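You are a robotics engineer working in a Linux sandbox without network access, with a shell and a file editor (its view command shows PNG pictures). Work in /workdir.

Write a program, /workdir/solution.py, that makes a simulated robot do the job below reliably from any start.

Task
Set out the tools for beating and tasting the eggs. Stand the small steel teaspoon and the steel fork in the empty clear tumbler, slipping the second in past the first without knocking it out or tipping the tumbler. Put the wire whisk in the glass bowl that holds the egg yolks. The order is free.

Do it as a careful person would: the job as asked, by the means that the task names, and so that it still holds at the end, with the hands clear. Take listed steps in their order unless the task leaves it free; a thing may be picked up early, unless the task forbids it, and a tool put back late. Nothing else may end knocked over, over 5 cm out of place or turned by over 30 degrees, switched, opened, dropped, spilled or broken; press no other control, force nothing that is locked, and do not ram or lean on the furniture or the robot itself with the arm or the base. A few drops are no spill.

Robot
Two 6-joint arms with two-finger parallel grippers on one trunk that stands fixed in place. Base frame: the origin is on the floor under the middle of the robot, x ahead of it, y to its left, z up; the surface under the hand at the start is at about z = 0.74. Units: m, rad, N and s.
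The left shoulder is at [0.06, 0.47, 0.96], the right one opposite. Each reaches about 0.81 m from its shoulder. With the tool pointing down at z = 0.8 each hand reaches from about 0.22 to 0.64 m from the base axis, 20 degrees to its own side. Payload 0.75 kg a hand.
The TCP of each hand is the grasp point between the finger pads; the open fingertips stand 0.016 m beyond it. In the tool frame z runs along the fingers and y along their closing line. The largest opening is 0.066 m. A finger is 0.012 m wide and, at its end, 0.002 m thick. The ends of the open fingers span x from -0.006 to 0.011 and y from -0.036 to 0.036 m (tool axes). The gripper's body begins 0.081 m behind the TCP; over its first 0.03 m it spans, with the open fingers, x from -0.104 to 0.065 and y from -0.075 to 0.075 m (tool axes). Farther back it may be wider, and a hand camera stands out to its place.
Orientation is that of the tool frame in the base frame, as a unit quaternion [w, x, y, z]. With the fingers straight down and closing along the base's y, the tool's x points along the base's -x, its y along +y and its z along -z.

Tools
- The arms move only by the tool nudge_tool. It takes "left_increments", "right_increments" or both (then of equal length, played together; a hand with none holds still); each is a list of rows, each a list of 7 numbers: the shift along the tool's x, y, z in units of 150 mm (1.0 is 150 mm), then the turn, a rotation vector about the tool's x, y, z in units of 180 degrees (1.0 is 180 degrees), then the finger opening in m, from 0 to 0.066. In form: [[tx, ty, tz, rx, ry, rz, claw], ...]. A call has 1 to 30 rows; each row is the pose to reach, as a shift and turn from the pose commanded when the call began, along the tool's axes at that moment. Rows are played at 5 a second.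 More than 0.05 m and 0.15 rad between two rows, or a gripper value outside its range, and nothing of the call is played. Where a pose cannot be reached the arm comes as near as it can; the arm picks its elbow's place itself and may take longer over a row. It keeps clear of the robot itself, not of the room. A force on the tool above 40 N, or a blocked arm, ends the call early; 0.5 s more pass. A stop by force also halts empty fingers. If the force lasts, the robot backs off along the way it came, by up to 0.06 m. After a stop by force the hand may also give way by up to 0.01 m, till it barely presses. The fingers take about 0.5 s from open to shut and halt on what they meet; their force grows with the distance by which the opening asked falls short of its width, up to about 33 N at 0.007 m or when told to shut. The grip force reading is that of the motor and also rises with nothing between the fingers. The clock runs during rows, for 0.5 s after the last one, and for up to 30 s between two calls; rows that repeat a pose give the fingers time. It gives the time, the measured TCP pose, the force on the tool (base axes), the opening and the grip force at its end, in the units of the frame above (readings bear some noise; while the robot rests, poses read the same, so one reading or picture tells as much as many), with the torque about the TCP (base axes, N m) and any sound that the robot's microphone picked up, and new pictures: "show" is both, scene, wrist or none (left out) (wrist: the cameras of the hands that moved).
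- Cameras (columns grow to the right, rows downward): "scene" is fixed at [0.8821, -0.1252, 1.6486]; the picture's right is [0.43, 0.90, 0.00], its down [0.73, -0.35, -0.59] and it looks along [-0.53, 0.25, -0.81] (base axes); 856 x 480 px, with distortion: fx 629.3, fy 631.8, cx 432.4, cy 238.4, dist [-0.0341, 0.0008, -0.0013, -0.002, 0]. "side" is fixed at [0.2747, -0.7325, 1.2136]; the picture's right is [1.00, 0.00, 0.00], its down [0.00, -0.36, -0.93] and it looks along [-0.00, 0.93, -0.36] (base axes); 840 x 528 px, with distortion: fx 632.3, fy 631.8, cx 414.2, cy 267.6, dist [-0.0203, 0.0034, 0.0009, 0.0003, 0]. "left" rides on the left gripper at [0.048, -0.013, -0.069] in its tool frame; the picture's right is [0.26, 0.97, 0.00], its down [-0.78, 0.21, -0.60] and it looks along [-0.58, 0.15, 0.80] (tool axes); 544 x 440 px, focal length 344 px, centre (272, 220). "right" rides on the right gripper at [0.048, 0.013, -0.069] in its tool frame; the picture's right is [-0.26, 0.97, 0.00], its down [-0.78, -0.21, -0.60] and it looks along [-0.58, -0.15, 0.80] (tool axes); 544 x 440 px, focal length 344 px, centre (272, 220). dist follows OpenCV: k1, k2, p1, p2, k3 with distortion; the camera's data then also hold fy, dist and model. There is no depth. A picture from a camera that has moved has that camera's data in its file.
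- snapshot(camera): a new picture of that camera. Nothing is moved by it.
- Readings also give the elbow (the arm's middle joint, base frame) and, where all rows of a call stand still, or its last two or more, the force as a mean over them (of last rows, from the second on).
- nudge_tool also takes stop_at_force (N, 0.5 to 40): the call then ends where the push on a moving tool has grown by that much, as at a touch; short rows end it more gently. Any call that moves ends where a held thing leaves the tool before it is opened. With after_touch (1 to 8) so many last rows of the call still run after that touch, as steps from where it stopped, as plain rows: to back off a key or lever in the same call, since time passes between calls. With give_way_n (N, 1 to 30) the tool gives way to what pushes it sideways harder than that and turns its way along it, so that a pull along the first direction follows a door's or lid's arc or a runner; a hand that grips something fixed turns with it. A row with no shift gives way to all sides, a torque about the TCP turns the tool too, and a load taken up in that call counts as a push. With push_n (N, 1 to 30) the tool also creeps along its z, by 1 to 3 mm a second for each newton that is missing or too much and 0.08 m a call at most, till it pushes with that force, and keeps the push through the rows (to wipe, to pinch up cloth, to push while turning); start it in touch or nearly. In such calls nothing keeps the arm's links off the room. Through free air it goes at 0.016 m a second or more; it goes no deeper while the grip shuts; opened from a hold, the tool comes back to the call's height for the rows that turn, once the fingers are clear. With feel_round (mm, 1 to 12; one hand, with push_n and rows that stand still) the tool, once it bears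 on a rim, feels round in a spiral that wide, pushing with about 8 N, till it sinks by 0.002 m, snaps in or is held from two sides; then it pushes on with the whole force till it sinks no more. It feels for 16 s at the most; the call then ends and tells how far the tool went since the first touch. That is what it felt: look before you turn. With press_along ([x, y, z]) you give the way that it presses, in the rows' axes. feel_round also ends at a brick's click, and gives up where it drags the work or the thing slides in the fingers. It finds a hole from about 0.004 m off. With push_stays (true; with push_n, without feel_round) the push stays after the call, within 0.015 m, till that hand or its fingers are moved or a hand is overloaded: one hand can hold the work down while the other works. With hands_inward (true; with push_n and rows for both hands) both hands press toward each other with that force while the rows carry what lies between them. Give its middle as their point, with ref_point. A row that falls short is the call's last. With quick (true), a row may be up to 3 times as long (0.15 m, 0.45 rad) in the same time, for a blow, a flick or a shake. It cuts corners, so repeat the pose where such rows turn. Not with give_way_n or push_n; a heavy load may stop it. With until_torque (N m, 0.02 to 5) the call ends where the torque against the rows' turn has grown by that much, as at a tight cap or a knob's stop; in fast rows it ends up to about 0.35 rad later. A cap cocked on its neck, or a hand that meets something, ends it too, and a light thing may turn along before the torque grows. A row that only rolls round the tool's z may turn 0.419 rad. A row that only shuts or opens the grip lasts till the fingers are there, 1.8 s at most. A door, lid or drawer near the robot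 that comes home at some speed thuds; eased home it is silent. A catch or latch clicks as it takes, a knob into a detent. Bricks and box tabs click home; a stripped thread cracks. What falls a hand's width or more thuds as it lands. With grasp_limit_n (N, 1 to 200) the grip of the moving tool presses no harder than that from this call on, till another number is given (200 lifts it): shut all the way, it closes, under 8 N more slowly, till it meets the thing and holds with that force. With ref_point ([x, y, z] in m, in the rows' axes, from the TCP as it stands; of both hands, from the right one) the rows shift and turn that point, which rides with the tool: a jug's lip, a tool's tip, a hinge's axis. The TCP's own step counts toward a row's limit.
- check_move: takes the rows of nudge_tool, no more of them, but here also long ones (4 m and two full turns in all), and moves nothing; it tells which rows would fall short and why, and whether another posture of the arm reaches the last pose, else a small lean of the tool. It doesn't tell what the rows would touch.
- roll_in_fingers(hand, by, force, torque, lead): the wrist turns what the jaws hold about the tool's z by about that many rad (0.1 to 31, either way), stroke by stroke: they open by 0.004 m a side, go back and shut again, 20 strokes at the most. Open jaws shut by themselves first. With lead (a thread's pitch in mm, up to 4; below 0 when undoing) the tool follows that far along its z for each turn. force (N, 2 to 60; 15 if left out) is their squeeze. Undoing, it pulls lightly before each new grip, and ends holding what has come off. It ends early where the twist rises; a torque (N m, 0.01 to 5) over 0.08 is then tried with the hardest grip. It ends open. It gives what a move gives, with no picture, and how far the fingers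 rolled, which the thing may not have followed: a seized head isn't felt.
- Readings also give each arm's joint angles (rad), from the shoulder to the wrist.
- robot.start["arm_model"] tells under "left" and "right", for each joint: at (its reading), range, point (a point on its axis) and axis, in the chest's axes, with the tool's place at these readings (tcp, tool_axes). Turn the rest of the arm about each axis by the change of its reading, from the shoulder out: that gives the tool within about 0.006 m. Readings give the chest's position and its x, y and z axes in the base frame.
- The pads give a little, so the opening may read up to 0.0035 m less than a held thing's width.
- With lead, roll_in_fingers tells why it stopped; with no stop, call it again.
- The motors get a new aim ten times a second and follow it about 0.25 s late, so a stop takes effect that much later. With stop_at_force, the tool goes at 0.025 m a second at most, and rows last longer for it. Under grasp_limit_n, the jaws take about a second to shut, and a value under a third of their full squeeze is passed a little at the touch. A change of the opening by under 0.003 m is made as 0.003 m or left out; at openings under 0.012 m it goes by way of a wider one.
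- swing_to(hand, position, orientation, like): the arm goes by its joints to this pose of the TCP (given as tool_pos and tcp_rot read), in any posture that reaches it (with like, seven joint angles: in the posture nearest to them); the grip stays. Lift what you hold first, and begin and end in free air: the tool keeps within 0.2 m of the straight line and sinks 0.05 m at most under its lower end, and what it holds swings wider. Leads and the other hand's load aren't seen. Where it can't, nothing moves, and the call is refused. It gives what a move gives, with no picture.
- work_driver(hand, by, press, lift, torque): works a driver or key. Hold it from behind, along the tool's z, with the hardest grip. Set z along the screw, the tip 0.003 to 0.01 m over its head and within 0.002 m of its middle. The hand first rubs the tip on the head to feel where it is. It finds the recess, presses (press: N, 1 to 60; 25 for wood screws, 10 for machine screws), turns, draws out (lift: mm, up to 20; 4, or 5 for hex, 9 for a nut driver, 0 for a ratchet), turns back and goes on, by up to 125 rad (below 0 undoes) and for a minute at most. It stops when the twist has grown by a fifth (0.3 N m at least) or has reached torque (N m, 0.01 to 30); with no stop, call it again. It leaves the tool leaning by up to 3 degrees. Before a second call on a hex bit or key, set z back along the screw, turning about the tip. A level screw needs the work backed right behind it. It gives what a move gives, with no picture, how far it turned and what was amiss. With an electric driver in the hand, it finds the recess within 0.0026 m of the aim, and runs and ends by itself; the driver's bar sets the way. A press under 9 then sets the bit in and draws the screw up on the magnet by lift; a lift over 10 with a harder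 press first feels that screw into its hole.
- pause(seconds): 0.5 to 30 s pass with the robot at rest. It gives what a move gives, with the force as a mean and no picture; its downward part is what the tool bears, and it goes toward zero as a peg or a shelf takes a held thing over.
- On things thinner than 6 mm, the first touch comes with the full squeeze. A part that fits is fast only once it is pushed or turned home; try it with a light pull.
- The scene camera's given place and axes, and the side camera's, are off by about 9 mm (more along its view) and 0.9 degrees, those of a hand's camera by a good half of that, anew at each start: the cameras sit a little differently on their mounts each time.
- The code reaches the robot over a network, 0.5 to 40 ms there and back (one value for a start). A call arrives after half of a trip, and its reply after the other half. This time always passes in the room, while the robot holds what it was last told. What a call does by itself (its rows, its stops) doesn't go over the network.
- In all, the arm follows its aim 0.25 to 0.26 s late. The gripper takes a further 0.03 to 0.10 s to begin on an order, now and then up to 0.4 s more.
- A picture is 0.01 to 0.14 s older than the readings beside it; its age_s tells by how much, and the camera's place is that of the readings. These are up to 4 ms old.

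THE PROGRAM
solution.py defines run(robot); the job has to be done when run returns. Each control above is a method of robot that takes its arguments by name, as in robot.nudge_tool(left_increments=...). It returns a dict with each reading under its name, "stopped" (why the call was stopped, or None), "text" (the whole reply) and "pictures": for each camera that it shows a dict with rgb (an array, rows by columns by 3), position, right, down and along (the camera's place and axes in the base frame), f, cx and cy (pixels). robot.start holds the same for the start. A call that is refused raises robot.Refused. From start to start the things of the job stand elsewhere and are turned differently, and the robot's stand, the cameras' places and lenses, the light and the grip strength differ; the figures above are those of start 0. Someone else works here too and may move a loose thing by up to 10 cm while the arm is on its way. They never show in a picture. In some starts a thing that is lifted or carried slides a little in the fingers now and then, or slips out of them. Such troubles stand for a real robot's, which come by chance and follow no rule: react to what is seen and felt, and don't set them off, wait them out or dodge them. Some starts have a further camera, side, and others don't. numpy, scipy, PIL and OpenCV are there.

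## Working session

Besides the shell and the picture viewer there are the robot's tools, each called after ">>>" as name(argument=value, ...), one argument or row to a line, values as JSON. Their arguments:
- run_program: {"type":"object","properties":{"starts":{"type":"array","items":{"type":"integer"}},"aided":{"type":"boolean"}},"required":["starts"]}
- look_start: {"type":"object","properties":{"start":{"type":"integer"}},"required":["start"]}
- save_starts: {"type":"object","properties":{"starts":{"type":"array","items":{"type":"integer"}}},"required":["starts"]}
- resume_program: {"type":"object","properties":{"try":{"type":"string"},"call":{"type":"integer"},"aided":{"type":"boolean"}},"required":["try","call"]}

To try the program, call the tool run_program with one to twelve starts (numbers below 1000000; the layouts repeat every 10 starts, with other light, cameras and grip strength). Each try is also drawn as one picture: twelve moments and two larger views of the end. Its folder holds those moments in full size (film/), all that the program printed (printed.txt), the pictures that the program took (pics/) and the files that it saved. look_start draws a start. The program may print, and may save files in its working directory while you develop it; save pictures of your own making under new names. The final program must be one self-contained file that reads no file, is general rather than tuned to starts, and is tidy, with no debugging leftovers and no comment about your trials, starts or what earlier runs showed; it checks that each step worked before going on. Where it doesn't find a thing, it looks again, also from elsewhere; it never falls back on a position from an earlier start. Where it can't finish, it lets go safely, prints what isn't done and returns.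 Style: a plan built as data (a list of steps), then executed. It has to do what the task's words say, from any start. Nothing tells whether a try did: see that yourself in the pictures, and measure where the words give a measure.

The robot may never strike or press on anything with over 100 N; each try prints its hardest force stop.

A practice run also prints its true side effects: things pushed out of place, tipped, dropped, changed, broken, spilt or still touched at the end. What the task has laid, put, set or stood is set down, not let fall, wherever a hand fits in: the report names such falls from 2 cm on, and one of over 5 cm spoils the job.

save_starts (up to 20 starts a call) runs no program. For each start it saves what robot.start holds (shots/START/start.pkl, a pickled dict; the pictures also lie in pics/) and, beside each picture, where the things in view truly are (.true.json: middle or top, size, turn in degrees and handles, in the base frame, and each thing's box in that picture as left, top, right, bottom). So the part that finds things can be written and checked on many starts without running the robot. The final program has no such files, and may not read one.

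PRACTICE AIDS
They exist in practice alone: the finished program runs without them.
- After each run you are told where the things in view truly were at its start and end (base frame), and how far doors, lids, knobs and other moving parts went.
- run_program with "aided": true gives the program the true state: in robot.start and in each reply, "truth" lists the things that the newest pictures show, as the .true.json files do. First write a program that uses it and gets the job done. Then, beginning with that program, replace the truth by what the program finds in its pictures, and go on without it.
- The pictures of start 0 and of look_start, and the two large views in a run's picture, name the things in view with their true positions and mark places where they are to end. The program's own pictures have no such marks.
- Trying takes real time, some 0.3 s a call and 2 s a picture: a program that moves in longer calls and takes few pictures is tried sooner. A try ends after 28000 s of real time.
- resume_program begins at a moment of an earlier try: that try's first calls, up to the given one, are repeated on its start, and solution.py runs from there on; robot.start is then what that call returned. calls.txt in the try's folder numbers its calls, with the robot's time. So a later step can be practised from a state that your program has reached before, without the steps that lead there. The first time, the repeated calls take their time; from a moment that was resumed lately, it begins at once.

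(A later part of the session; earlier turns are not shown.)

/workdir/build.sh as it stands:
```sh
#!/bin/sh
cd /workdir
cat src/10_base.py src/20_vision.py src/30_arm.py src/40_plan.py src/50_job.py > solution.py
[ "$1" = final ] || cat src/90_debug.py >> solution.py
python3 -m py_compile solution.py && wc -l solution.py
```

>>> resume_program(
  try="031_start118",
  call=82,
  aided=true,
)

```text
start 118: the program ran to its end; ended at 254 s after 68 calls; force stops 0; side effects: none; picture: runs/034_start118/film.png
truly, at the start (base frame, m): teaspoon middle [0.396, -0.049, 0.747], turned 169.0 degrees; tumbler top [0.417, 0.053, 0.752], turned 165.0 degrees; fork middle [0.44, -0.12, 0.751], turned 0.0 degrees; whisk middle [0.477, -0.342, 0.767], turned 89.0 degrees; glass bowl middle [0.633, 0.271, 0.783], turned 0.0 degrees; tumbler middle [0.417, 0.053, 0.786], turned 165.0 degrees; burnt crumb middle [0.306, 0.27, 0.743], turned 95.0 degrees; clean paper towel middle [0.428, 0.255, 0.74], its own corners [[0.314, 0.14, 0.74], [0.542, 0.14, 0.74], [0.542, 0.37, 0.74], [0.314, 0.37, 0.74]], 100% lying open; stained paper towel middle [0.408, 0.288, 0.741], its own corners [[0.283, 0.173, 0.74], [0.533, 0.175, 0.741], [0.532, 0.403, 0.74], [0.28, 0.401, 0.74]], 100% lying open; egg yolk middle [0.607, 0.26, 0.749]; piece of mozzarella middle [0.644, 0.025, 0.754], turned 167.0 degrees; piece of mozzarella middle [0.623, -0.041, 0.754], turned 114.0 degrees; egg yolk middle [0.649, 0.272, 0.749]; cling film middle [0.587, 0.461, 0.817], turned -7.0 degrees; basil leaf middle [0.654, -0.059, 0.752], turned 140.0 degrees
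truly, at the end (base frame, m): teaspoon middle [0.422, 0.065, 0.807], turned -109.0 degrees; tumbler top [0.417, 0.053, 0.752], turned 165.0 degrees; fork middle [0.44, -0.12, 0.751], turned 0.0 degrees; whisk middle [0.477, -0.342, 0.767], turned 89.0 degrees; glass bowl middle [0.633, 0.271, 0.783], turned 0.0 degrees; bacon rasher middle [0.368, 0.55, 0.765]; cast-iron skillet middle [0.41, 0.62, 0.783], turned 73.0 degrees; bacon rasher middle [0.397, 0.586, 0.765]; bacon rasher middle [0.38, 0.507, 0.764]; bacon rasher middle [0.411, 0.625, 0.764]; round wooden board middle [0.395, 0.558, 0.748], turned 20.0 degrees; bacon rasher middle [0.45, 0.525, 0.765]
[3] opening 0.001
[3] the teaspoon has tipped over in the fingers
[11] teaspoon: the right arm was stopped: stopped in row 2 (right hand): the held thing left the tool; the commanded pose is now the me
END calls=68 t=254 cpu=16
```

```bash
cd /workdir && ./build.sh final >/dev/null; grep -v "find_vessel\|mount_error" runs/034_start118/trace.txt | cut -c1-190 | sed -n 1,70p
```

```text
[0 140s]    TRUE teaspoon [0.471, 0.076, 0.926] yaw 18.0 tilt 86 slope 55
[0 140s]    TRUE fork [0.44, -0.12, 0.751] yaw 0.0 tilt 0 slope -8
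[0 140s]    TRUE whisk [0.477, -0.342, 0.767] yaw 89.0 tilt 0 slope -9
[0 140s]    TRUE glass bowl [0.633, 0.271, 0.783] yaw 0.0 tilt 0
[0 140s]    TRUE tumbler [0.417, 0.053, 0.786] yaw 165.0 tilt 0
[3 140s] identify((teaspoon, fork, whisk), [ 0.18 -0.6   0.75  0.5 ]) -> {fork:(0.949, <[ 0.451 -0.137  0.735] yaw-0 sl0>), whisk:(0.615, <[ 0.487 -0.354  0.736] yaw89 sl0>)} [2.6s]
[3 140s] PRINT opening 0.001
[3 140s] PRINT the teaspoon has tipped over in the fingers
[3 140s] attempt(teaspoon, tumbler)
[4 144s]     TRUE teaspoon [0.469, 0.075, 0.921] yaw 18.0 tilt 85 slope 54
[4 144s]  right.fix_aim p=[0.433 0.042 0.947] lag=[-1. -1. -4.] w=0.001 F=[-3.1, -6.8, 0.6] ()
[5 145s]  left.fix_aim p=[0.159 0.619 1.09 ] lag=[-1. -2.  5.] w=0.0659 F=[-3.4, -6.3, -11.3] ()
[6 145s]  identify((teaspoon, fork, whisk), [ 0.18 -0.6   0.75  0.5 ]) -> {fork:(0.940, <[ 0.451 -0.137  0.735] yaw-1 sl0>), whisk:(0.610, <[ 0.487 -0.354  0.735] yaw89 sl0>)} [2.4s]
[6 145s]  stopover(teaspoon, tumbler, ((1.000, G(right teaspoon s=0.113 a=13 r=0 k=0)))) -> (0.945, G(right teaspoon s=0.113 a=13 r=0 k=0), <[ 0.405 -0.05   0.74 ] yaw-15 sl0>) [1.2s]
[6 145s]  set_down(<[ 0.405 -0.05   0.74 ] yaw-15 sl0>)
[6 145s]   travel(right, <[ 0.36  -0.038  0.817] yaw165 sl-13>)
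[7 155s]       TRUE teaspoon [0.437, -0.027, 0.959] yaw 21.0 tilt 117 slope 32
[8 158s]       TRUE teaspoon [0.397, -0.03, 0.782] yaw -10.0 tilt 89 slope 34
[9 159s]      TRUE teaspoon [0.4, -0.032, 0.775] yaw -10.0 tilt 88 slope 25
[9 159s]   right.steer p=[ 0.359 -0.039  0.811] lag=[-1. -1.  7.] w=0.001 F=[3.3, 4.7, 4.6] err [-0.847 -1.09  -1.782] 0.0deg
[10 160s]      TRUE teaspoon [0.403, -0.032, 0.768] yaw -9.0 tilt 87 slope 18
[10 160s]   right.steer p=[ 0.359 -0.039  0.8  ] lag=[-2. -2.  7.] w=0.001 F=[0.6, 0.8, 5.8] err [-0.694 -0.88  -0.864] 0.2deg
[11 162s]      TRUE teaspoon [0.4, -0.039, 0.747] yaw -11.0 tilt 5 slope 0
[11 162s]      STOPPED stopped in row 2 (right hand): the held thing left the tool; the commanded pose is now the measured one
[11 162s] PRINT teaspoon: the right arm was stopped: stopped in row 2 (right hand): the held thing left the tool; the commanded pose is now the measured one
[11 162s] attempt(teaspoon, tumbler)
[12 163s]  right.set_fingers p=[ 0.359 -0.037  0.788] lag=[0. 0. 0.] w=0.033 F=[-1.7, -4.0, -1.0] (0.033)
[14 166s]  right.fix_aim p=[ 0.354 -0.045  0.862] lag=[-2. -3.  1.] w=0.033 F=[-9.8, -17.2, -0.6] ()
[14 166s]  survey()
[14 166s]   travel(right, <[ 0.16 -0.62  1.08] yaw120 sl-0>)
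[17 173s]   identify((teaspoon, fork, whisk), [ 0.18 -0.6   0.75  0.5 ]) -> {teaspoon:(0.939, <[ 0.414 -0.057  0.738] yaw-11 sl0>), fork:(0.950, <[ 0.45  -0.136  0.734] yaw-0 sl0>), whisk:(0
[17 173s]  direct(teaspoon, tumbler, <[ 0.415 -0.057  0.74 ] yaw-11 sl0>) -> (0.945, G(right teaspoon s=0.113 a=22 r=0 k=0)) [0.2s]
[17 173s]  sight(G(right teaspoon s=0.113 a=22 r=0 k=0), tumbler)
[17 173s]   best_entry -> (0.961, E(az-160))
[17 173s]   travel(right, <[0.406 0.024 0.973] yaw20 sl51>)
[20 187s]   right.steer p=[0.407 0.029 0.936] lag=[ 2. -2.  6.] w=0.0659 F=[1.8, 4.5, 5.6] err [0.712 4.345 2.833] 0.6deg
[21 187s]   align tumbler None offset [-18.   7.   0.]
[21 187s]  grasp(G(right teaspoon s=0.113 a=22 r=0 k=0))
[21 187s]   travel(right, <[ 0.3   -0.031  0.867] yaw169 sl-22>)
[24 195s]   identify((teaspoon, fork, whisk), [ 0.227 -0.22   0.567  0.12 ]) -> {teaspoon:(0.893, <[ 0.374 -0.051  0.736] yaw-18 sl0>), fork:(0.786, <[ 0.398 -0.13   0.734] yaw-3 sl0>)} [2.4
[24 195s]   align teaspoon None offset [-41.   6.   0.]
[25 198s]   right.steer p=[ 0.3   -0.031  0.857] lag=[-0. -1.  6.] w=0.0659 F=[1.1, 4.6, 5.5] err [0.974 0.162 6.98 ] 0.4deg
[26 199s]   right.steer p=[ 0.299 -0.032  0.833] lag=[-0. -3.  5.] w=0.0659 F=[-1.4, -3.1, 3.7] err [-0.152 -1.975 -1.139] 0.5deg
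[27 200s]   right.steer p=[ 0.298 -0.031  0.815] lag=[-1. -6.  2.] w=0.0659 F=[-5.2, -16.7, 3.0] err [-1.077 -2.813 -3.559] 0.8deg
[28 201s]   right.steer p=[ 0.299 -0.026  0.803] lag=[-1. -5.  3.] w=0.0659 F=[-4.2, -10.7, 4.7] err [-0.003  1.35   0.721] 0.7deg
[29 202s]   refit(teaspoon, <[ 0.374 -0.051  0.736] yaw-18 sl0>) -> (0.789, <[ 0.381 -0.056  0.735] yaw-18 sl-3>) [0.1s]
[30 203s]   right.steer p=[ 0.31  -0.031  0.793] lag=[-3. -4.  4.] w=0.033 F=[-6.5, -13.4, 3.5] err [-1.619  0.129  1.742] 0.5deg
[31 204s]   right.steer p=[ 0.323 -0.037  0.779] lag=[-4. -5.  3.] w=0.033 F=[-7.5, -14.9, 5.0] err [-0.938 -1.141 -0.516] 0.2deg
[32 205s]   right.steer p=[ 0.337 -0.041  0.769] lag=[-3. -6.  3.] w=0.033 F=[-8.7, -16.1, 4.5] err [ 0.842 -0.212  0.325] 0.4deg
[33 206s]   refit(teaspoon, <[ 0.381 -0.056  0.735] yaw-18 sl-3>) -> (0.805, <[ 0.392 -0.056  0.734] yaw-18 sl-2>) [0.1s]
[34 206s]   right.steer p=[ 0.344 -0.042  0.767] lag=[-5. -7.  2.] w=0.033 F=[-8.5, -15.7, 5.3] err [-2.049 -1.288 -1.3  ] 0.4deg
[43 213s]   right.touch_down p=[ 0.346 -0.039  0.753] lag=[-3. -4.  4.] w=0.0323 F=[-9.4, -15.5, 6.6] (0.757, 0.016)
[44 214s]   refit(teaspoon, <[ 0.392 -0.056  0.734] yaw-18 sl-2>) -> (0.775, <[ 0.395 -0.057  0.731] yaw-19 sl-5>) [0.1s]
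[44 214s]   held_at(G(right teaspoon s=0.113 a=22 r=0 k=0), <[ 0.395 -0.057  0.731] yaw-19) -> G(right teaspoon s=0.117 a=25 r=0 k=0) [0.0s]
[45 215s]   right.set_fingers p=[ 0.346 -0.039  0.753] lag=[-3. -4.  4.] w=0.0083 F=[-8.4, -16.1, 5.6] (0.000, 0.000)
[46 217s]     TRUE teaspoon [0.399, -0.045, 0.793] yaw -13.0 tilt 3 slope 0
[46 217s]  bring(tumbler)
[46 217s]   travel(right, <[0.433 0.048 1.006] yaw20 sl48>)
[47 223s]       TRUE teaspoon [0.404, 0.061, 0.993] yaw 114.0 tilt 61 slope 47
[48 225s]       TRUE teaspoon [0.437, 0.058, 0.964] yaw -92.0 tilt 88 slope 84
[50 227s]      TRUE teaspoon [0.436, 0.061, 0.916] yaw -85.0 tilt 89 slope 84
[50 227s]   right.steer p=[0.432 0.048 0.962] lag=[-3.  1.  4.] w=0.008 F=[2.4, 4.7, 5.2] err [-1.408  0.046  1.465] 0.3deg
[51 228s]   rim_past_fingers((V, V), [0.416 0.042 0.817]) -> ([0.41  0.05  0.817], 0.674) [0.1s]
[51 228s]   held_at(G(right teaspoon s=0.117 a=25 r=0 k=0), <[0.429 0.049 0.905] yaw-161 s) -> G(right teaspoon s=0.117 a=24 r=0 k=0) [0.0s]
[52 229s]      TRUE teaspoon [0.434, 0.065, 0.909] yaw -85.0 tilt 89 slope 84
[52 229s]   right.steer p=[0.43  0.052 0.955] lag=[ 0. -3. -3.] w=0.008 F=[-9.0, -22.2, -1.3] err [ 2.943 -4.492 -5.533] 0.6deg
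[53 230s]      TRUE teaspoon [0.432, 0.069, 0.916] yaw -78.0 tilt 89 slope 84
[53 230s]   right.steer p=[0.427 0.056 0.961] lag=[ 1. -3. -3.] w=0.008 F=[-10.6, -22.3, -1.9] err [0.543 0.108 0.267] 0.4deg
[53 230s]  lower(tumbler)
[55 232s]      TRUE teaspoon [0.432, 0.074, 0.902] yaw -72.0 tilt 90 slope 87
```

View /workdir/runs/034_start118/film.png

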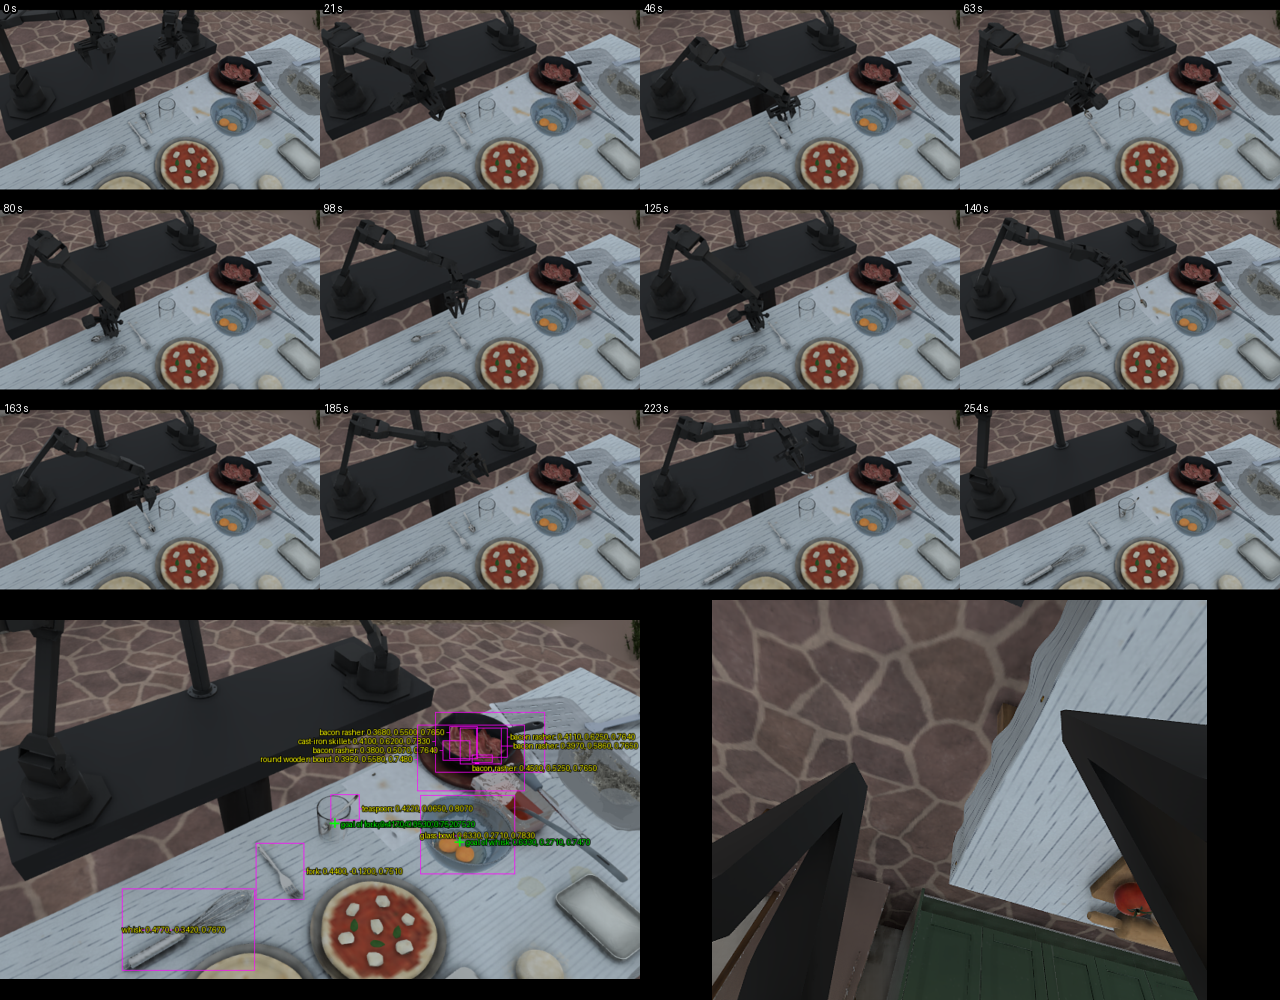

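```bash
cd /workdir && grep -v "find_vessel\|mount_error\|steer" runs/033_start124/trace.txt | cut -c1-200 | sed -n 8,75p
```

```text
[5 12s]   look_at(<[ 0.321 -0.312  0.74 ] yaw-16 sl0>)
[5 12s]    travel(right, <[ 0.156 -0.265  0.986] yaw164 sl-0>)
[7 20s]    identify((teaspoon, fork, whisk), [ 0.18 -0.6   0.75  0.5 ]) -> {fork:(0.700, <[ 0.311 -0.144  0.741] yaw12 sl0>), whisk:(0.736, <[ 0.316 -0.327  0.739] yaw-18 sl0>)} [2.4s]
[7 20s]   look_at -> {fork:(0.700, <[ 0.328 -0.136  0.74 ] yaw12 sl0>), whisk:(0.736, <[ 0.334 -0.319  0.737] yaw-18 sl0>)}
[7 20s]  direct(teaspoon, tumbler, <[ 0.306 -0.018  0.74 ] yaw-136 sl0>) -> (-0.790, G(right teaspoon s=0.113 a=2 r=0 k=0)) [0.2s]
[7 20s]  stopover(teaspoon, tumbler, ((0.888, G(left teaspoon s=0.068 a=0 r=6 k=0)), (0.) -> (0.954, G(left teaspoon s=0.068 a=0 r=6 k=0), <[ 0.305 -0.025  0.74 ] yaw-75 sl0>) [2.0s]
[7 20s]  direct(teaspoon, tumbler, <[ 0.305 -0.025  0.74 ] yaw-75 sl0>) -> (0.957, G(left teaspoon s=0.113 a=12 r=0 k=0)) [0.2s]
[7 20s]  grasp(G(left teaspoon s=0.068 a=0 r=6 k=0))
[7 20s]   travel(right, <[ 0.16 -0.62  1.08] yaw120 sl-0>)
[8 30s]   travel(left, <[0.332 0.025 0.868] yaw44 sl-0>)
[11 38s]   identify((teaspoon, fork, whisk), [ 0.136 -0.188  0.476  0.152]) -> {teaspoon:(0.815, <[ 0.297 -0.002  0.745] yaw-135 sl0>), fork:(0.773, <[ 0.32  -0.125  0.744] yaw16 sl0>), whisk:(0.482, 
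[11 38s]   align teaspoon None offset [-9. 15.  0.]
[16 45s]   refit(teaspoon, <[ 0.297 -0.002  0.745] yaw-135 sl0>) -> (0.953, <[ 0.299 -0.001  0.743] yaw-135 sl2>) [0.1s]
[20 49s]   refit(teaspoon, <[ 0.299 -0.001  0.743] yaw-135 sl2>) -> (0.921, <[0.299 0.    0.743] yaw-135 sl1>) [0.1s]
[29 56s]   left.touch_down p=[ 0.297 -0.002  0.758] lag=[-2.  5.  4.] w=0.0334 F=[-7.6, 14.5, 7.0] (0.758, 0.016)
[30 56s]   refit(teaspoon, <[0.299 0.    0.743] yaw-135 sl1>) -> (0.912, <[ 0.297 -0.004  0.739] yaw-134 sl1>) [0.1s]
[30 56s]   held_at(G(left teaspoon s=0.068 a=0 r=6 k=0), <[ 0.297 -0.004  0.739] yaw-134 ) -> G(left teaspoon s=0.071 a=1 r=6 k=0) [0.0s]
[32 59s]   left.set_fingers p=[ 0.297 -0.004  0.756] lag=[-1.  3.  6.] w=0.0 F=[-6.1, 10.2, 8.4] (0.000, 0.001)
[32 59s] PRINT teaspoon: the teaspoon is not in the left hand
[32 59s] attempt(teaspoon, tumbler)
[33 61s]  left.set_fingers p=[ 0.299 -0.005  0.758] lag=[0. 2. 9.] w=0.0329 F=[0.8, -2.2, -0.1] (0.033)
[34 62s]  survey()
[34 62s]   travel(left, <[0.16 0.62 1.08] yaw-120 sl-0>)
[37 71s]   identify((teaspoon, fork, whisk), [ 0.18 -0.6   0.75  0.5 ]) -> {teaspoon:(0.903, <[0.293 0.003 0.738] yaw-154 sl0>), fork:(0.932, <[ 0.321 -0.12   0.738] yaw13 sl0>), whisk:(0.545, <[ 0.33
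[37 71s]  direct(teaspoon, tumbler, <[0.294 0.002 0.74 ] yaw-154 sl0>) -> (-1.127, G(right teaspoon s=0.113 a=2 r=0 k=0)) [0.2s]
[37 71s]  stopover(teaspoon, tumbler, ((0.589, G(left teaspoon s=0.056 a=12 r=12 k=12)), ) -> (0.789, G(left teaspoon s=0.056 a=12 r=12 k=12), <[0.305 0.    0.74 ] yaw-75 sl0>) [2.0s]
[37 71s]  direct(teaspoon, tumbler, <[0.305 0.    0.74 ] yaw-75 sl0>) -> (0.927, G(left teaspoon s=0.113 a=12 r=0 k=0)) [0.2s]
[37 71s]  grasp(G(left teaspoon s=0.056 a=12 r=12 k=12))
[37 71s]   travel(left, <[0.318 0.041 0.87 ] yaw35 sl-12>)
[40 85s]   identify((teaspoon, fork, whisk), [ 0.124 -0.168  0.464  0.172]) -> {teaspoon:(0.777, <[ 0.288 -0.003  0.744] yaw-153 sl0>), fork:(0.739, <[ 0.321 -0.125  0.746] yaw16 sl0>), whisk:(0.510, 
[40 85s]   align teaspoon None offset [-15.  10.   0.]
[45 92s]   refit(teaspoon, <[ 0.288 -0.003  0.744] yaw-153 sl0>) -> (0.903, <[0.295 0.003 0.747] yaw-153 sl2>) [0.1s]
[48 95s]   refit(teaspoon, <[0.295 0.003 0.747] yaw-153 sl2>) -> (0.914, <[0.295 0.003 0.745] yaw-153 sl3>) [0.1s]
[59 103s]   left.touch_down p=[ 0.284 -0.001  0.762] lag=[-1.  4.  4.] w=0.0336 F=[-0.4, 3.3, 7.0] (0.760, 0.016)
[60 104s]   refit(teaspoon, <[0.295 0.003 0.745] yaw-153 sl3>) -> (0.889, <[0.297 0.003 0.743] yaw-156 sl7>) [0.1s]
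[60 104s]   held_at(G(left teaspoon s=0.056 a=12 r=12 k=12), <[0.297 0.003 0.743] yaw-156 ) -> G(left teaspoon s=0.053 a=4 r=12 k=0) [0.0s]
[62 106s]   left.set_fingers p=[ 0.285 -0.002  0.758] lag=[-0.  3.  6.] w=0.0 F=[-1.6, 2.9, 8.6] (0.000, 0.003)
[62 106s] PRINT teaspoon: the teaspoon is not in the left hand
[62 106s] attempt(teaspoon, tumbler)
[63 108s]  left.set_fingers p=[ 0.287 -0.004  0.762] lag=[ 2.  1. 10.] w=0.0329 F=[1.4, -1.9, 1.2] (0.033)
[64 110s]  survey()
[64 110s]   travel(left, <[0.16 0.62 1.08] yaw-120 sl-0>)
[67 118s]   identify((teaspoon, fork, whisk), [ 0.18 -0.6   0.75  0.5 ]) -> {teaspoon:(0.852, <[0.283 0.002 0.738] yaw-160 sl0>), fork:(0.945, <[ 0.311 -0.128  0.742] yaw12 sl0>), whisk:(0.539, <[ 0.3
[67 118s]  direct(teaspoon, tumbler, <[0.284 0.    0.74 ] yaw-160 sl0>) -> (-1.127, G(right teaspoon s=0.113 a=2 r=0 k=0)) [0.2s]
[67 118s]  stopover(teaspoon, tumbler, ((0.542, G(left teaspoon s=0.056 a=12 r=6 k=12)), () -> (0.740, G(left teaspoon s=0.056 a=12 r=6 k=12), <[0.305 0.025 0.74 ] yaw-60 sl0>) [2.0s]
[67 118s]  direct(teaspoon, tumbler, <[0.305 0.025 0.74 ] yaw-60 sl0>) -> (0.867, G(left teaspoon s=0.113 a=2 r=0 k=0)) [0.2s]
[67 118s]  grasp(G(left teaspoon s=0.056 a=12 r=6 k=12))
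[67 118s]   travel(left, <[0.316 0.025 0.868] yaw30 sl-12>)
[70 133s]   identify((teaspoon, fork, whisk), [ 0.114 -0.17   0.454  0.17 ]) -> {teaspoon:(0.666, <[0.289 0.001 0.74 ] yaw-159 sl0>), whisk:(0.556, <[ 0.32  -0.129  0.735] yaw-162 sl0>)} [2.3s]
[70 133s]   align teaspoon None offset [-10.  11.   0.]
[76 141s]   refit(teaspoon, <[0.289 0.001 0.74 ] yaw-159 sl0>) -> (0.968, <[0.285 0.    0.74 ] yaw-160 sl0>) [0.1s]
[80 144s]   refit(teaspoon, <[0.285 0.    0.74 ] yaw-160 sl0>) -> (0.935, <[0.287 0.002 0.74 ] yaw-160 sl0>) [0.1s]
[88 150s]   left.touch_down p=[0.271 0.001 0.76 ] lag=[-0.  3.  4.] w=0.0334 F=[2.0, -1.6, 6.3] (0.758, 0.016)
[89 151s]   refit(teaspoon, <[0.287 0.002 0.74 ] yaw-160 sl0>) -> (0.955, <[0.293 0.005 0.74 ] yaw-159 sl5>) [0.1s]
[89 151s]   held_at(G(left teaspoon s=0.056 a=12 r=6 k=12), <[0.293 0.005 0.74 ] yaw-159 s) -> G(left teaspoon s=0.045 a=6 r=6 k=0) [0.0s]
[91 153s]   left.set_fingers p=[0.271 0.001 0.759] lag=[-0.  3.  7.] w=0.0046 F=[0.8, 2.1, 8.1] (0.000, 0.001)
[92 155s]  set_down(<[0.305 0.025 0.74 ] yaw-60 sl0>)
[92 155s]   travel(left, <[0.315 0.004 0.818] yaw119 sl-6>)
[107 170s]   left.touch_down p=[0.315 0.004 0.757] lag=[-1.  1.  4.] w=0.0046 F=[0.8, 0.6, 5.0] (0.758, 0.035)
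[108 172s]   left.set_fingers p=[0.321 0.007 0.759] lag=[5. 4. 5.] w=0.0331 F=[3.1, 1.0, 2.0] (0.033)
[109 174s]  sight(G(left teaspoon s=0.113 a=2 r=0 k=0), tumbler)
[109 174s]   best_entry -> (0.894, E(az-160))
[109 174s]   travel(left, <[0.37  0.011 0.95 ] yaw20 sl71>)
[112 180s]   align tumbler None offset [-8. 21.  0.]
[112 180s]  grasp(G(left teaspoon s=0.113 a=2 r=0 k=0))
[112 180s]   travel(left, <[0.261 0.116 0.866] yaw120 sl-2>)
[114 186s]   identify((teaspoon, fork, whisk), [ 0.137 -0.135  0.477  0.205]) -> {teaspoon:(0.737, <[0.311 0.023 0.737] yaw-58 sl0>), fork:(0.701, <[ 0.322 -0.118  0.743] yaw15 sl0>), whisk:(0.515, <[
[114 186s]   align teaspoon None offset [-4.  9.  0.]
```

```bash
cd /workdir && wc -l solution.py && awk 'length > 120' solution.py; diff dev/final_v2.py solution.py; python3 -m pyflakes solution.py 2>&1 | head; grep -n -i "open(\|truth\|pickle\|debug\|start [0-9]\|trial" solution.py
```

```text
1510 solution.py
847a848,855
>     def by_faces(self):
>         """Whether a flat handle has tipped over between the pads, which leaves it free to swivel."""
>         return self.arm.opening < self.thing.gauge / 2
> 
>     def drooped(self):
>         """The grips that this one may turn into on the way."""
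>         return [replace(self, pitch=self.pitch + DROOP * part) for part in range(5 if self.by_faces() else 2)]
> 
1071c1079
<             for grip in (load, replace(load, pitch=load.pitch + DROOP)) if load else ():
---
>             for grip in load.drooped() if load else ():
1308a1317,1320
>     def may_regrasp(self, thing):
>         self.regrasps[thing] += 1
>         return self.regrasps[thing] <= 4
> 
1312,1313c1324
<         if not thing.seat[0] < arm.opening < thing.seat[1] and self.regrasps[thing] < 3:
<             self.regrasps[thing] += 1
---
>         if not thing.seat[0] < arm.opening < thing.seat[1] and self.may_regrasp(thing):
1316a1328,1332
>     def check_not_tipped(self):
>         self.check_load()
>         if self.load.by_faces() and self.may_regrasp(self.load.thing):
>             raise Trouble(f"the {self.load.thing.name} has tipped over in the fingers")
> 
1372c1388
<         self.check_load()
---
>         self.check_not_tipped()
1433c1449
<                         (self.bring, vessel), (self.lower, vessel), (self.release, vessel)]
---
>                         (self.check_not_tipped,), (self.bring, vessel), (self.lower, vessel), (self.release, vessel)]
1476c1492
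< ATTEMPTS = 12
---
> ATTEMPTS = 20
1483c1499
<         goal = min(todo, key=lambda goal: failures[goal] // 5 + (goal[0] is WHISK))
---
>         goal = min(todo, key=lambda goal: failures[goal] // 5 + 2 * (goal[0] is WHISK))
1489c1505
<             failures[goal] += 3 if job.missing & set(goal) else 1
---
>             failures[goal] += 5 if job.missing & set(goal) else 1
python3.13: No module named pyflakes
```

```bash
cd /workdir && ./build.sh final && cp solution.py dev/final_v3.py && grep -c "DEV ONLY" solution.py
```

```text
1510 solution.py
0
```

>>> run_program(
  starts=[130,131,132,133,134,135,136,137,138,139],
)

```text
start 130: the program ran to its end; ended at 398 s after 260 calls; force stops 0; side effects: none; picture: runs/035_start130/film.png
truly, at the start (base frame, m): teaspoon middle [0.325, 0.049, 0.747], turned 95.0 degrees; tumbler top [0.401, 0.081, 0.752], turned 4.0 degrees; fork middle [0.344, -0.087, 0.751], turned 12.0 degrees; whisk middle [0.36, -0.17, 0.767], turned 0.0 degrees; glass bowl middle [0.583, 0.321, 0.783], turned 0.0 degrees; tumbler middle [0.401, 0.081, 0.786], turned 4.0 degrees; clean paper towel middle [0.378, 0.305, 0.74], its own corners [[0.264, 0.19, 0.74], [0.492, 0.19, 0.74], [0.492, 0.42, 0.74], [0.264, 0.42, 0.74]], 100% lying open; stained paper towel middle [0.358, 0.338, 0.741], its own corners [[0.233, 0.223, 0.74], [0.483, 0.225, 0.741], [0.482, 0.453, 0.74], [0.23, 0.451, 0.74]], 100% lying open; burnt crumb middle [0.256, 0.32, 0.743], turned 95.0 degrees; egg yolk middle [0.557, 0.31, 0.749]; piece of mozzarella middle [0.594, 0.075, 0.754], turned 167.0 degrees; egg yolk middle [0.599, 0.322, 0.749]; piece of mozzarella middle [0.573, 0.009, 0.754], turned 114.0 degrees; cling film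 middle [0.537, 0.511, 0.817], turned -7.0 degrees; basil leaf middle [0.604, -0.009, 0.752], turned 140.0 degrees; piece of mozzarella middle [0.62, -0.041, 0.754], turned 71.0 degrees
truly, at the end (base frame, m): teaspoon middle [0.411, 0.108, 0.815], turned -161.0 degrees; tumbler top [0.401, 0.081, 0.752], turned 4.0 degrees; fork middle [0.396, 0.112, 0.83], turned -83.0 degrees; whisk middle [0.537, 0.34, 0.827], turned -20.0 degrees; glass bowl middle [0.585, 0.321, 0.783], turned -1.0 degrees; bacon rasher middle [0.318, 0.6, 0.765]; cast-iron skillet middle [0.36, 0.67, 0.783], turned 73.0 degrees; bacon rasher middle [0.33, 0.557, 0.764]; bacon rasher middle [0.347, 0.636, 0.765]; bacon rasher middle [0.361, 0.675, 0.764]; round wooden board middle [0.345, 0.608, 0.748], turned 20.0 degrees; bacon rasher middle [0.4, 0.575, 0.765]
fork: the right arm was stopped: stopped in row 5 (right hand): the held thing left the tool; the commanded pose is now the measured one
whisk: the left arm was stopped: stopped in row 5 (left hand): the held thing left the tool; the commanded pose is now the measured one

start 131: the program ran to its end; ended at 382 s after 242 calls; force stops 0; side effects: none; picture: runs/035_start131/film.png
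truly, at the start (base frame, m): teaspoon middle [0.4, -0.1, 0.747], turned 0.0 degrees; tumbler top [0.389, 0.024, 0.752], turned 137.0 degrees; fork middle [0.321, -0.182, 0.751], turned -177.0 degrees; whisk middle [0.396, -0.36, 0.767], turned -100.0 degrees; glass bowl middle [0.583, 0.221, 0.783], turned 0.0 degrees; tumbler middle [0.389, 0.024, 0.786], turned 137.0 degrees; burnt crumb middle [0.256, 0.22, 0.743], turned 95.0 degrees; clean paper towel middle [0.378, 0.205, 0.74], its own corners [[0.264, 0.09, 0.74], [0.492, 0.09, 0.74], [0.492, 0.32, 0.74], [0.264, 0.32, 0.74]], 100% lying open; stained paper towel middle [0.358, 0.238, 0.741], its own corners [[0.233, 0.123, 0.74], [0.483, 0.125, 0.741], [0.482, 0.353, 0.74], [0.23, 0.351, 0.74]], 100% lying open; piece of mozzarella middle [0.573, -0.091, 0.754], turned 114.0 degrees; piece of mozzarella middle [0.62, -0.141, 0.754], turned 71.0 degrees; basil leaf middle [0.604, -0.109, 0.752], turned 140.0 degrees
truly, at the end (base frame, m): teaspoon middle [0.401, 0.05, 0.816], turned -166.0 degrees; tumbler top [0.389, 0.024, 0.752], turned 137.0 degrees; fork middle [0.392, 0.055, 0.83], turned -97.0 degrees; whisk middle [0.535, 0.22, 0.827], turned 0.0 degrees; glass bowl middle [0.586, 0.221, 0.783], turned -1.0 degrees; cast-iron skillet middle [0.36, 0.57, 0.783], turned 73.0 degrees; bacon rasher middle [0.318, 0.5, 0.765]; bacon rasher middle [0.347, 0.536, 0.765]; bacon rasher middle [0.361, 0.575, 0.764]; bacon rasher middle [0.33, 0.457, 0.764]; round wooden board middle [0.345, 0.508, 0.748], turned 20.0 degrees; bacon rasher middle [0.4, 0.475, 0.765]
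whisk: the left arm was stopped: stopped in row 5 (left hand): the held thing left the tool; the commanded pose is now the measured one

start 132: the program ran to its end; ended at 325 s after 232 calls; force stops 0; side effects: none; picture: runs/035_start132/film.png
truly, at the start (base frame, m): teaspoon middle [0.3, -0.101, 0.747], turned 103.0 degrees; tumbler top [0.342, 0.064, 0.752], turned -62.0 degrees; fork middle [0.356, -0.217, 0.751], turned 90.0 degrees; whisk middle [0.29, -0.331, 0.767], turned -86.0 degrees; glass bowl middle [0.583, 0.271, 0.783], turned 0.0 degrees; tumbler middle [0.342, 0.064, 0.786], turned -62.0 degrees; clean paper towel middle [0.378, 0.255, 0.74], its own corners [[0.264, 0.14, 0.74], [0.492, 0.14, 0.74], [0.492, 0.37, 0.74], [0.264, 0.37, 0.74]], 100% lying open; burnt crumb middle [0.256, 0.27, 0.743], turned 95.0 degrees; stained paper towel middle [0.358, 0.288, 0.741], its own corners [[0.233, 0.173, 0.74], [0.483, 0.175, 0.741], [0.482, 0.403, 0.74], [0.23, 0.401, 0.74]], 100% lying open; egg yolk middle [0.557, 0.26, 0.749]; piece of mozzarella middle [0.594, 0.025, 0.754], turned 167.0 degrees; piece of mozzarella middle [0.573, -0.041, 0.754], turned 114.0 degrees; egg yolk middle [0.599, 0.272, 0.749]; basil leaf middle [0.604, -0.059, 0.752], turned 140.0 degrees; piece of mozzarella middle [0.634, -0.023, 0.754], turned 160.0 degrees; piece of mozzarella middle [0.659, 0.041, 0.754], turned 3.0 degrees
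truly, at the end (base frame, m): teaspoon middle [0.336, 0.093, 0.816], turned -127.0 degrees; tumbler top [0.342, 0.064, 0.752], turned -62.0 degrees; fork middle [0.327, 0.091, 0.83], turned -63.0 degrees; whisk middle [0.534, 0.273, 0.827], turned -1.0 degrees; glass bowl middle [0.585, 0.271, 0.783], turned 0.0 degrees; cast-iron skillet middle [0.36, 0.62, 0.783], turned 73.0 degrees; bacon rasher middle [0.318, 0.55, 0.765]; bacon rasher middle [0.347, 0.586, 0.765]; bacon rasher middle [0.361, 0.625, 0.764]; bacon rasher middle [0.33, 0.507, 0.764]; round wooden board middle [0.345, 0.558, 0.748], turned 20.0 degrees; bacon rasher middle [0.4, 0.525, 0.765]

start 133: the program ran to its end; ended at 384 s after 225 calls; force stops 0; side effects: none; picture: runs/035_start133/film.png
truly, at the start (base frame, m): teaspoon middle [0.32, -0.009, 0.747], turned -2.0 degrees; tumbler top [0.287, 0.132, 0.752], turned 169.0 degrees; fork middle [0.352, -0.078, 0.751], turned -15.0 degrees; whisk middle [0.345, -0.273, 0.767], turned 30.0 degrees; glass bowl middle [0.583, 0.321, 0.783], turned 0.0 degrees; tumbler middle [0.287, 0.132, 0.786], turned 169.0 degrees; clean paper towel middle [0.378, 0.305, 0.74], its own corners [[0.264, 0.19, 0.74], [0.492, 0.19, 0.74], [0.492, 0.42, 0.74], [0.264, 0.42, 0.74]], 100% lying open; stained paper towel middle [0.358, 0.338, 0.741], its own corners [[0.233, 0.223, 0.74], [0.483, 0.225, 0.741], [0.482, 0.453, 0.74], [0.23, 0.451, 0.74]], 100% lying open; piece of mozzarella middle [0.573, 0.009, 0.754], turned 114.0 degrees
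truly, at the end (base frame, m): teaspoon middle [0.264, 0.139, 0.813], turned -70.0 degrees; tumbler top [0.287, 0.132, 0.752], turned 170.0 degrees; fork middle [0.259, 0.118, 0.83], turned 28.0 degrees; whisk middle [0.54, 0.318, 0.826], turned 1.0 degrees; glass bowl middle [0.591, 0.32, 0.783], turned 0.0 degrees; bacon rasher middle [0.318, 0.6, 0.765]; cast-iron skillet middle [0.36, 0.67, 0.783], turned 73.0 degrees; bacon rasher middle [0.33, 0.557, 0.764]; bacon rasher middle [0.347, 0.636, 0.765]; bacon rasher middle [0.361, 0.675, 0.764]; round wooden board middle [0.345, 0.608, 0.748], turned 20.0 degrees; bacon rasher middle [0.4, 0.575, 0.765]
fork: it is not clear what the tumbler holds
teaspoon: the teaspoon or the tumbler is nowhere to be seen

start 134: the program ran to its end; ended at 361 s after 244 calls; force stops 0; side effects: none; picture: runs/035_start134/film.png
truly, at the start (base frame, m): teaspoon middle [0.295, -0.004, 0.747], turned -136.0 degrees; tumbler top [0.41, 0.031, 0.752], turned 86.0 degrees; fork middle [0.319, -0.126, 0.751], turned 13.0 degrees; whisk middle [0.32, -0.31, 0.766], turned -19.0 degrees; glass bowl middle [0.583, 0.271, 0.783], turned 0.0 degrees; tumbler middle [0.41, 0.031, 0.786], turned 86.0 degrees; burnt crumb middle [0.256, 0.27, 0.743], turned 95.0 degrees; clean paper towel middle [0.378, 0.255, 0.74], its own corners [[0.264, 0.14, 0.74], [0.492, 0.14, 0.74], [0.492, 0.37, 0.74], [0.264, 0.37, 0.74]], 100% lying open; stained paper towel middle [0.358, 0.288, 0.741], its own corners [[0.233, 0.173, 0.74], [0.483, 0.175, 0.741], [0.482, 0.403, 0.74], [0.23, 0.401, 0.74]], 100% lying open; piece of mozzarella middle [0.573, -0.041, 0.754], turned 114.0 degrees; basil leaf middle [0.604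, -0.059, 0.752], turned 140.0 degrees; piece of mozzarella middle [0.62, -0.091, 0.754], turned 71.0 degrees; piece of mozzarella middle [0.594, 0.025, 0.754], turned 167.0 degrees; piece of mozzarella middle [0.634, -0.023, 0.754], turned 160.0 degrees; margherita pizza middle [0.64, -0.025, 0.75], turned 40.0 degrees
truly, at the end (base frame, m): teaspoon middle [0.432, 0.042, 0.813], turned 153.0 degrees; tumbler top [0.41, 0.031, 0.752], turned 86.0 degrees; fork middle [0.415, 0.062, 0.83], turned -100.0 degrees; whisk middle [0.532, 0.271, 0.826], turned 0.0 degrees; glass bowl middle [0.583, 0.271, 0.783], turned 0.0 degrees; bacon rasher middle [0.318, 0.55, 0.765]; cast-iron skillet middle [0.36, 0.62, 0.783], turned 73.0 degrees; bacon rasher middle [0.347, 0.586, 0.765]; bacon rasher middle [0.361, 0.625, 0.764]; bacon rasher middle [0.33, 0.507, 0.764]; round wooden board middle [0.345, 0.558, 0.748], turned 20.0 degrees; bacon rasher middle [0.4, 0.525, 0.765]
fork: it is not clear what the tumbler holds

start 135: the program ran to its end; ended at 360 s after 231 calls; force stops 0; side effects: none; picture: runs/035_start135/film.png
truly, at the start (base frame, m): teaspoon middle [0.419, -0.021, 0.747], turned 111.0 degrees; tumbler top [0.319, 0.069, 0.752], turned 171.0 degrees; fork middle [0.353, -0.142, 0.751], turned -171.0 degrees; whisk middle [0.36, -0.22, 0.767], turned 0.0 degrees; glass bowl middle [0.583, 0.271, 0.783], turned 0.0 degrees; tumbler middle [0.319, 0.069, 0.786], turned 171.0 degrees; clean paper towel middle [0.378, 0.255, 0.74], its own corners [[0.264, 0.14, 0.74], [0.492, 0.14, 0.74], [0.492, 0.37, 0.74], [0.264, 0.37, 0.74]], 100% lying open; burnt crumb middle [0.256, 0.27, 0.743], turned 95.0 degrees;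 stained paper towel middle [0.358, 0.288, 0.741], its own corners [[0.233, 0.173, 0.74], [0.483, 0.175, 0.741], [0.482, 0.403, 0.74], [0.23, 0.401, 0.74]], 100% lying open; egg yolk middle [0.557, 0.26, 0.749]; piece of mozzarella middle [0.594, 0.025, 0.754], turned 167.0 degrees; egg yolk middle [0.599, 0.272, 0.749]; piece of mozzarella middle [0.573, -0.041, 0.754], turned 114.0 degrees; cling film middle [0.537, 0.461, 0.817], turned -7.0 degrees; basil leaf middle [0.604, -0.059, 0.752], turned 140.0 degrees; piece of mozzarella middle [0.62, -0.091, 0.754], turned 71.0 degrees
truly, at the end (base frame, m): teaspoon middle [0.326, 0.096, 0.815], turned -159.0 degrees; tumbler top [0.319, 0.069, 0.752], turned 171.0 degrees; fork middle [0.301, 0.094, 0.831], turned -59.0 degrees; whisk middle [0.563, 0.294, 0.827], turned -8.0 degrees; glass bowl middle [0.613, 0.272, 0.783], turned 3.0 degrees; cast-iron skillet middle [0.36, 0.62, 0.783], turned 73.0 degrees; bacon rasher middle [0.318, 0.55, 0.765]; bacon rasher middle [0.347, 0.586, 0.765]; bacon rasher middle [0.361, 0.625, 0.764]; bacon rasher middle [0.33, 0.507, 0.764]; round wooden board middle [0.345, 0.558, 0.748], turned 20.0 degrees; bacon rasher middle [0.4, 0.525, 0.765]
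whisk: the whisk is not between the fingers

start 136: the program ran to its end; ended at 449 s after 297 calls; force stops 0; side effects: none; picture: runs/035_start136/film.png
truly, at the start (base frame, m): teaspoon middle [0.357, -0.058, 0.747], turned -160.0 degrees; tumbler top [0.366, 0.078, 0.752], turned -123.0 degrees; fork middle [0.39, -0.12, 0.751], turned 0.0 degrees; whisk middle [0.36, -0.22, 0.767], turned 0.0 degrees; glass bowl middle [0.583, 0.271, 0.783], turned 0.0 degrees; tumbler middle [0.366, 0.078, 0.786], turned -123.0 degrees; burnt crumb middle [0.256, 0.27, 0.743], turned 95.0 degrees; clean paper towel middle [0.378, 0.255, 0.74], its own corners [[0.264, 0.14, 0.74], [0.492, 0.14, 0.74], [0.492, 0.37, 0.74], [0.264, 0.37, 0.74]], 100% lying open; stained paper towel middle [0.358, 0.288, 0.741], its own corners [[0.233, 0.173, 0.74], [0.483, 0.175, 0.741], [0.482, 0.403, 0.74], [0.23, 0.401, 0.74]], 100% lying open; piece of mozzarella middle [0.573, -0.041, 0.754], turned 114.0 degrees; basil leaf middle [0.604, -0.059, 0.752], turned 140.0 degrees; piece of mozzarella middle [0.62, -0.091, 0.754], turned 71.0 degrees; piece of mozzarella middle [0.594, 0.025, 0.754], turned 167.0 degrees; piece of mozzarella middle [0.634, -0.023, 0.754], turned 160.0 degrees; margherita pizza middle [0.64, -0.025, 0.75], turned 40.0 degrees; pizza pan middle [0.64, -0.025, 0.747], turned 0.0 degrees
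truly, at the end (base frame, m): teaspoon middle [0.367, 0.107, 0.816], turned -141.0 degrees; tumbler top [0.366, 0.078, 0.752], turned -123.0 degrees; fork middle [0.356, 0.107, 0.83], turned -73.0 degrees; whisk middle [0.527, 0.272, 0.824], turned -1.0 degrees; glass bowl middle [0.583, 0.271, 0.783], turned 0.0 degrees; bacon rasher middle [0.318, 0.55, 0.765]; cast-iron skillet middle [0.36, 0.62, 0.783], turned 73.0 degrees; bacon rasher middle [0.347, 0.586, 0.765]; bacon rasher middle [0.361, 0.625, 0.764]; bacon rasher middle [0.33, 0.507, 0.764]; round wooden board middle [0.345, 0.558, 0.748], turned 20.0 degrees; bacon rasher middle [0.4, 0.525, 0.765]
teaspoon: the teaspoon does not lie as expected
fork: the way into the tumbler is not as expected

start 137: the program ran to its end; ended at 274 s after 184 calls; force stops 0; side effects: none; picture: runs/035_start137/film.png
truly, at the start (base frame, m): teaspoon middle [0.407, -0.016, 0.747], turned -109.0 degrees; tumbler top [0.297, 0.044, 0.752], turned -36.0 degrees; fork middle [0.357, -0.136, 0.751], turned -12.0 degrees; whisk middle [0.36, -0.22, 0.767], turned 0.0 degrees; glass bowl middle [0.583, 0.271, 0.783], turned 0.0 degrees; tumbler middle [0.297, 0.044, 0.786], turned -36.0 degrees; burnt crumb middle [0.256, 0.27, 0.743], turned 95.0 degrees; clean paper towel middle [0.378, 0.255, 0.74], its own corners [[0.264, 0.14, 0.74], [0.492, 0.14, 0.74], [0.492, 0.37, 0.74], [0.264, 0.37, 0.74]], 100% lying open; stained paper towel middle [0.358, 0.288, 0.741], its own corners [[0.233, 0.173, 0.74], [0.483, 0.175, 0.741], [0.482, 0.403, 0.74], [0.23, 0.401, 0.74]], 100% lying open; piece of mozzarella middle [0.573, -0.041, 0.754], turned 114.0 degrees; piece of mozzarella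 middle [0.62, -0.091, 0.754], turned 71.0 degrees; basil leaf middle [0.604, -0.059, 0.752], turned 140.0 degrees; plain pizza base middle [0.64, -0.33, 0.75], turned 80.0 degrees; pizza pan middle [0.64, -0.33, 0.747], turned 0.0 degrees; piece of mozzarella middle [0.634, -0.023, 0.754], turned 160.0 degrees; piece of mozzarella middle [0.594, 0.025, 0.754], turned 167.0 degrees
truly, at the end (base frame, m): teaspoon middle [0.317, 0.053, 0.812], turned 153.0 degrees; tumbler top [0.297, 0.044, 0.752], turned -36.0 degrees; fork middle [0.278, 0.069, 0.831], turned -59.0 degrees; whisk middle [0.53, 0.268, 0.826], turned 1.0 degrees; glass bowl middle [0.583, 0.271, 0.783], turned 0.0 degrees; bacon rasher middle [0.318, 0.55, 0.765]; cast-iron skillet middle [0.36, 0.62, 0.783], turned 73.0 degrees; bacon rasher middle [0.347, 0.586, 0.765]; bacon rasher middle [0.361, 0.625, 0.764]; bacon rasher middle [0.33, 0.507, 0.764]; round wooden board middle [0.345, 0.558, 0.748], turned 20.0 degrees; bacon rasher middle [0.4, 0.525, 0.765]

start 138: the program ran to its end; ended at 1143 s after 535 calls; force stops 0; side effects: none; picture: runs/035_start138/film.png
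truly, at the start (base frame, m): teaspoon middle [0.396, -0.049, 0.747], turned 169.0 degrees; tumbler top [0.417, 0.053, 0.752], turned 165.0 degrees; fork middle [0.44, -0.12, 0.751], turned 0.0 degrees; whisk middle [0.477, -0.342, 0.767], turned 89.0 degrees; glass bowl middle [0.633, 0.271, 0.783], turned 0.0 degrees; tumbler middle [0.417, 0.053, 0.786], turned 165.0 degrees; burnt crumb middle [0.306, 0.27, 0.743], turned 95.0 degrees; clean paper towel middle [0.428, 0.255, 0.74], its own corners [[0.314, 0.14, 0.74], [0.542, 0.14, 0.74], [0.542, 0.37, 0.74], [0.314, 0.37, 0.74]], 100% lying open; stained paper towel middle [0.408, 0.288, 0.741], its own corners [[0.283, 0.173, 0.74], [0.533, 0.175, 0.741], [0.532, 0.403, 0.74], [0.28, 0.401, 0.74]], 100% lying open; piece of mozzarella middle [0.623, -0.041, 0.754], turned 114.0 degrees
truly, at the end (base frame, m): teaspoon middle [0.436, 0.072, 0.814], turned -80.0 degrees; tumbler top [0.417, 0.053, 0.752], turned 165.0 degrees; fork middle [0.444, 0.068, 0.831], turned -153.0 degrees; whisk middle [0.58, 0.274, 0.823], turned -3.0 degrees; glass bowl middle [0.633, 0.271, 0.783], turned 0.0 degrees; bacon rasher middle [0.368, 0.55, 0.765]; cast-iron skillet middle [0.41, 0.62, 0.783], turned 73.0 degrees; bacon rasher middle [0.397, 0.586, 0.765]; bacon rasher middle [0.38, 0.507, 0.764]; bacon rasher middle [0.411, 0.625, 0.764]; round wooden board middle [0.395, 0.558, 0.748], turned 20.0 degrees; bacon rasher middle [0.45, 0.525, 0.765]
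truly, parts that move: dial turns from 0 (shut) to 355 (open) degrees: 0 at the start, 0 to 0 on the way, 0 at the end
teaspoon: the right arm was stopped: stopped in row 4 (right hand): the held thing left the tool; the commanded pose is now the measured one
teaspoon: the tumbler is no longer there
teaspoon: the teaspoon sits badly in the fingers
teaspoon: the teaspoon has tipped over in the fingers
fork: it is not clear what the tumbler holds
teaspoon: the teaspoon or the tumbler is nowhere to be seen
teaspoon: the teaspoon or the tumbler is nowhere to be seen
teaspoon: the teaspoon or the tumbler is nowhere to be seen

start 139: the program ran to its end; ended at 384 s after 250 calls; force stops 0; side effects: none; picture: runs/035_start139/film.png
truly, at the start (base frame, m): teaspoon middle [0.277, 0.008, 0.747], turned 160.0 degrees; tumbler top [0.42, 0.05, 0.752], turned 0.0 degrees; fork middle [0.441, -0.133, 0.751], turned -88.0 degrees; whisk middle [0.306, -0.319, 0.767], turned -84.0 degrees; glass bowl middle [0.583, 0.271, 0.783], turned 0.0 degrees; tumbler middle [0.42, 0.05, 0.786], turned 0.0 degrees; clean paper towel middle [0.378, 0.255, 0.74], its own corners [[0.264, 0.14, 0.74], [0.492, 0.14, 0.74], [0.492, 0.37, 0.74], [0.264, 0.37, 0.74]], 100% lying open; stained paper towel middle [0.358, 0.288, 0.741], its own corners [[0.233, 0.173, 0.74], [0.483, 0.175, 0.741], [0.482, 0.403, 0.74], [0.23, 0.401, 0.74]], 100% lying open; egg yolk middle [0.557, 0.26, 0.749]; piece of mozzarella middle [0.594, 0.025, 0.754], turned 167.0 degrees; piece of mozzarella middle [0.573, -0.041, 0.754], turned 114.0 degrees; egg yolk middle [0.599, 0.272, 0.749]; basil leaf middle [0.604, -0.059, 0.752], turned 140.0 degrees; piece of mozzarella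 middle [0.634, -0.023, 0.754], turned 160.0 degrees; cling film middle [0.537, 0.461, 0.817], turned -7.0 degrees; piece of mozzarella middle [0.659, 0.041, 0.754], turned 3.0 degrees
truly, at the end (base frame, m): teaspoon middle [0.442, 0.039, 0.813], turned -153.0 degrees; tumbler top [0.42, 0.05, 0.752], turned 0.0 degrees; fork middle [0.427, 0.02, 0.83], turned 101.0 degrees; whisk middle [0.531, 0.267, 0.827], turned -2.0 degrees; glass bowl middle [0.583, 0.271, 0.783], turned 0.0 degrees; bacon rasher middle [0.318, 0.55, 0.765]; cast-iron skillet middle [0.36, 0.62, 0.783], turned 73.0 degrees; bacon rasher middle [0.347, 0.586, 0.765]; bacon rasher middle [0.361, 0.625, 0.764]; bacon rasher middle [0.33, 0.507, 0.764]; round wooden board middle [0.345, 0.558, 0.748], turned 20.0 degrees; bacon rasher middle [0.4, 0.525, 0.765]
fork: it is not clear what the tumbler holds
```

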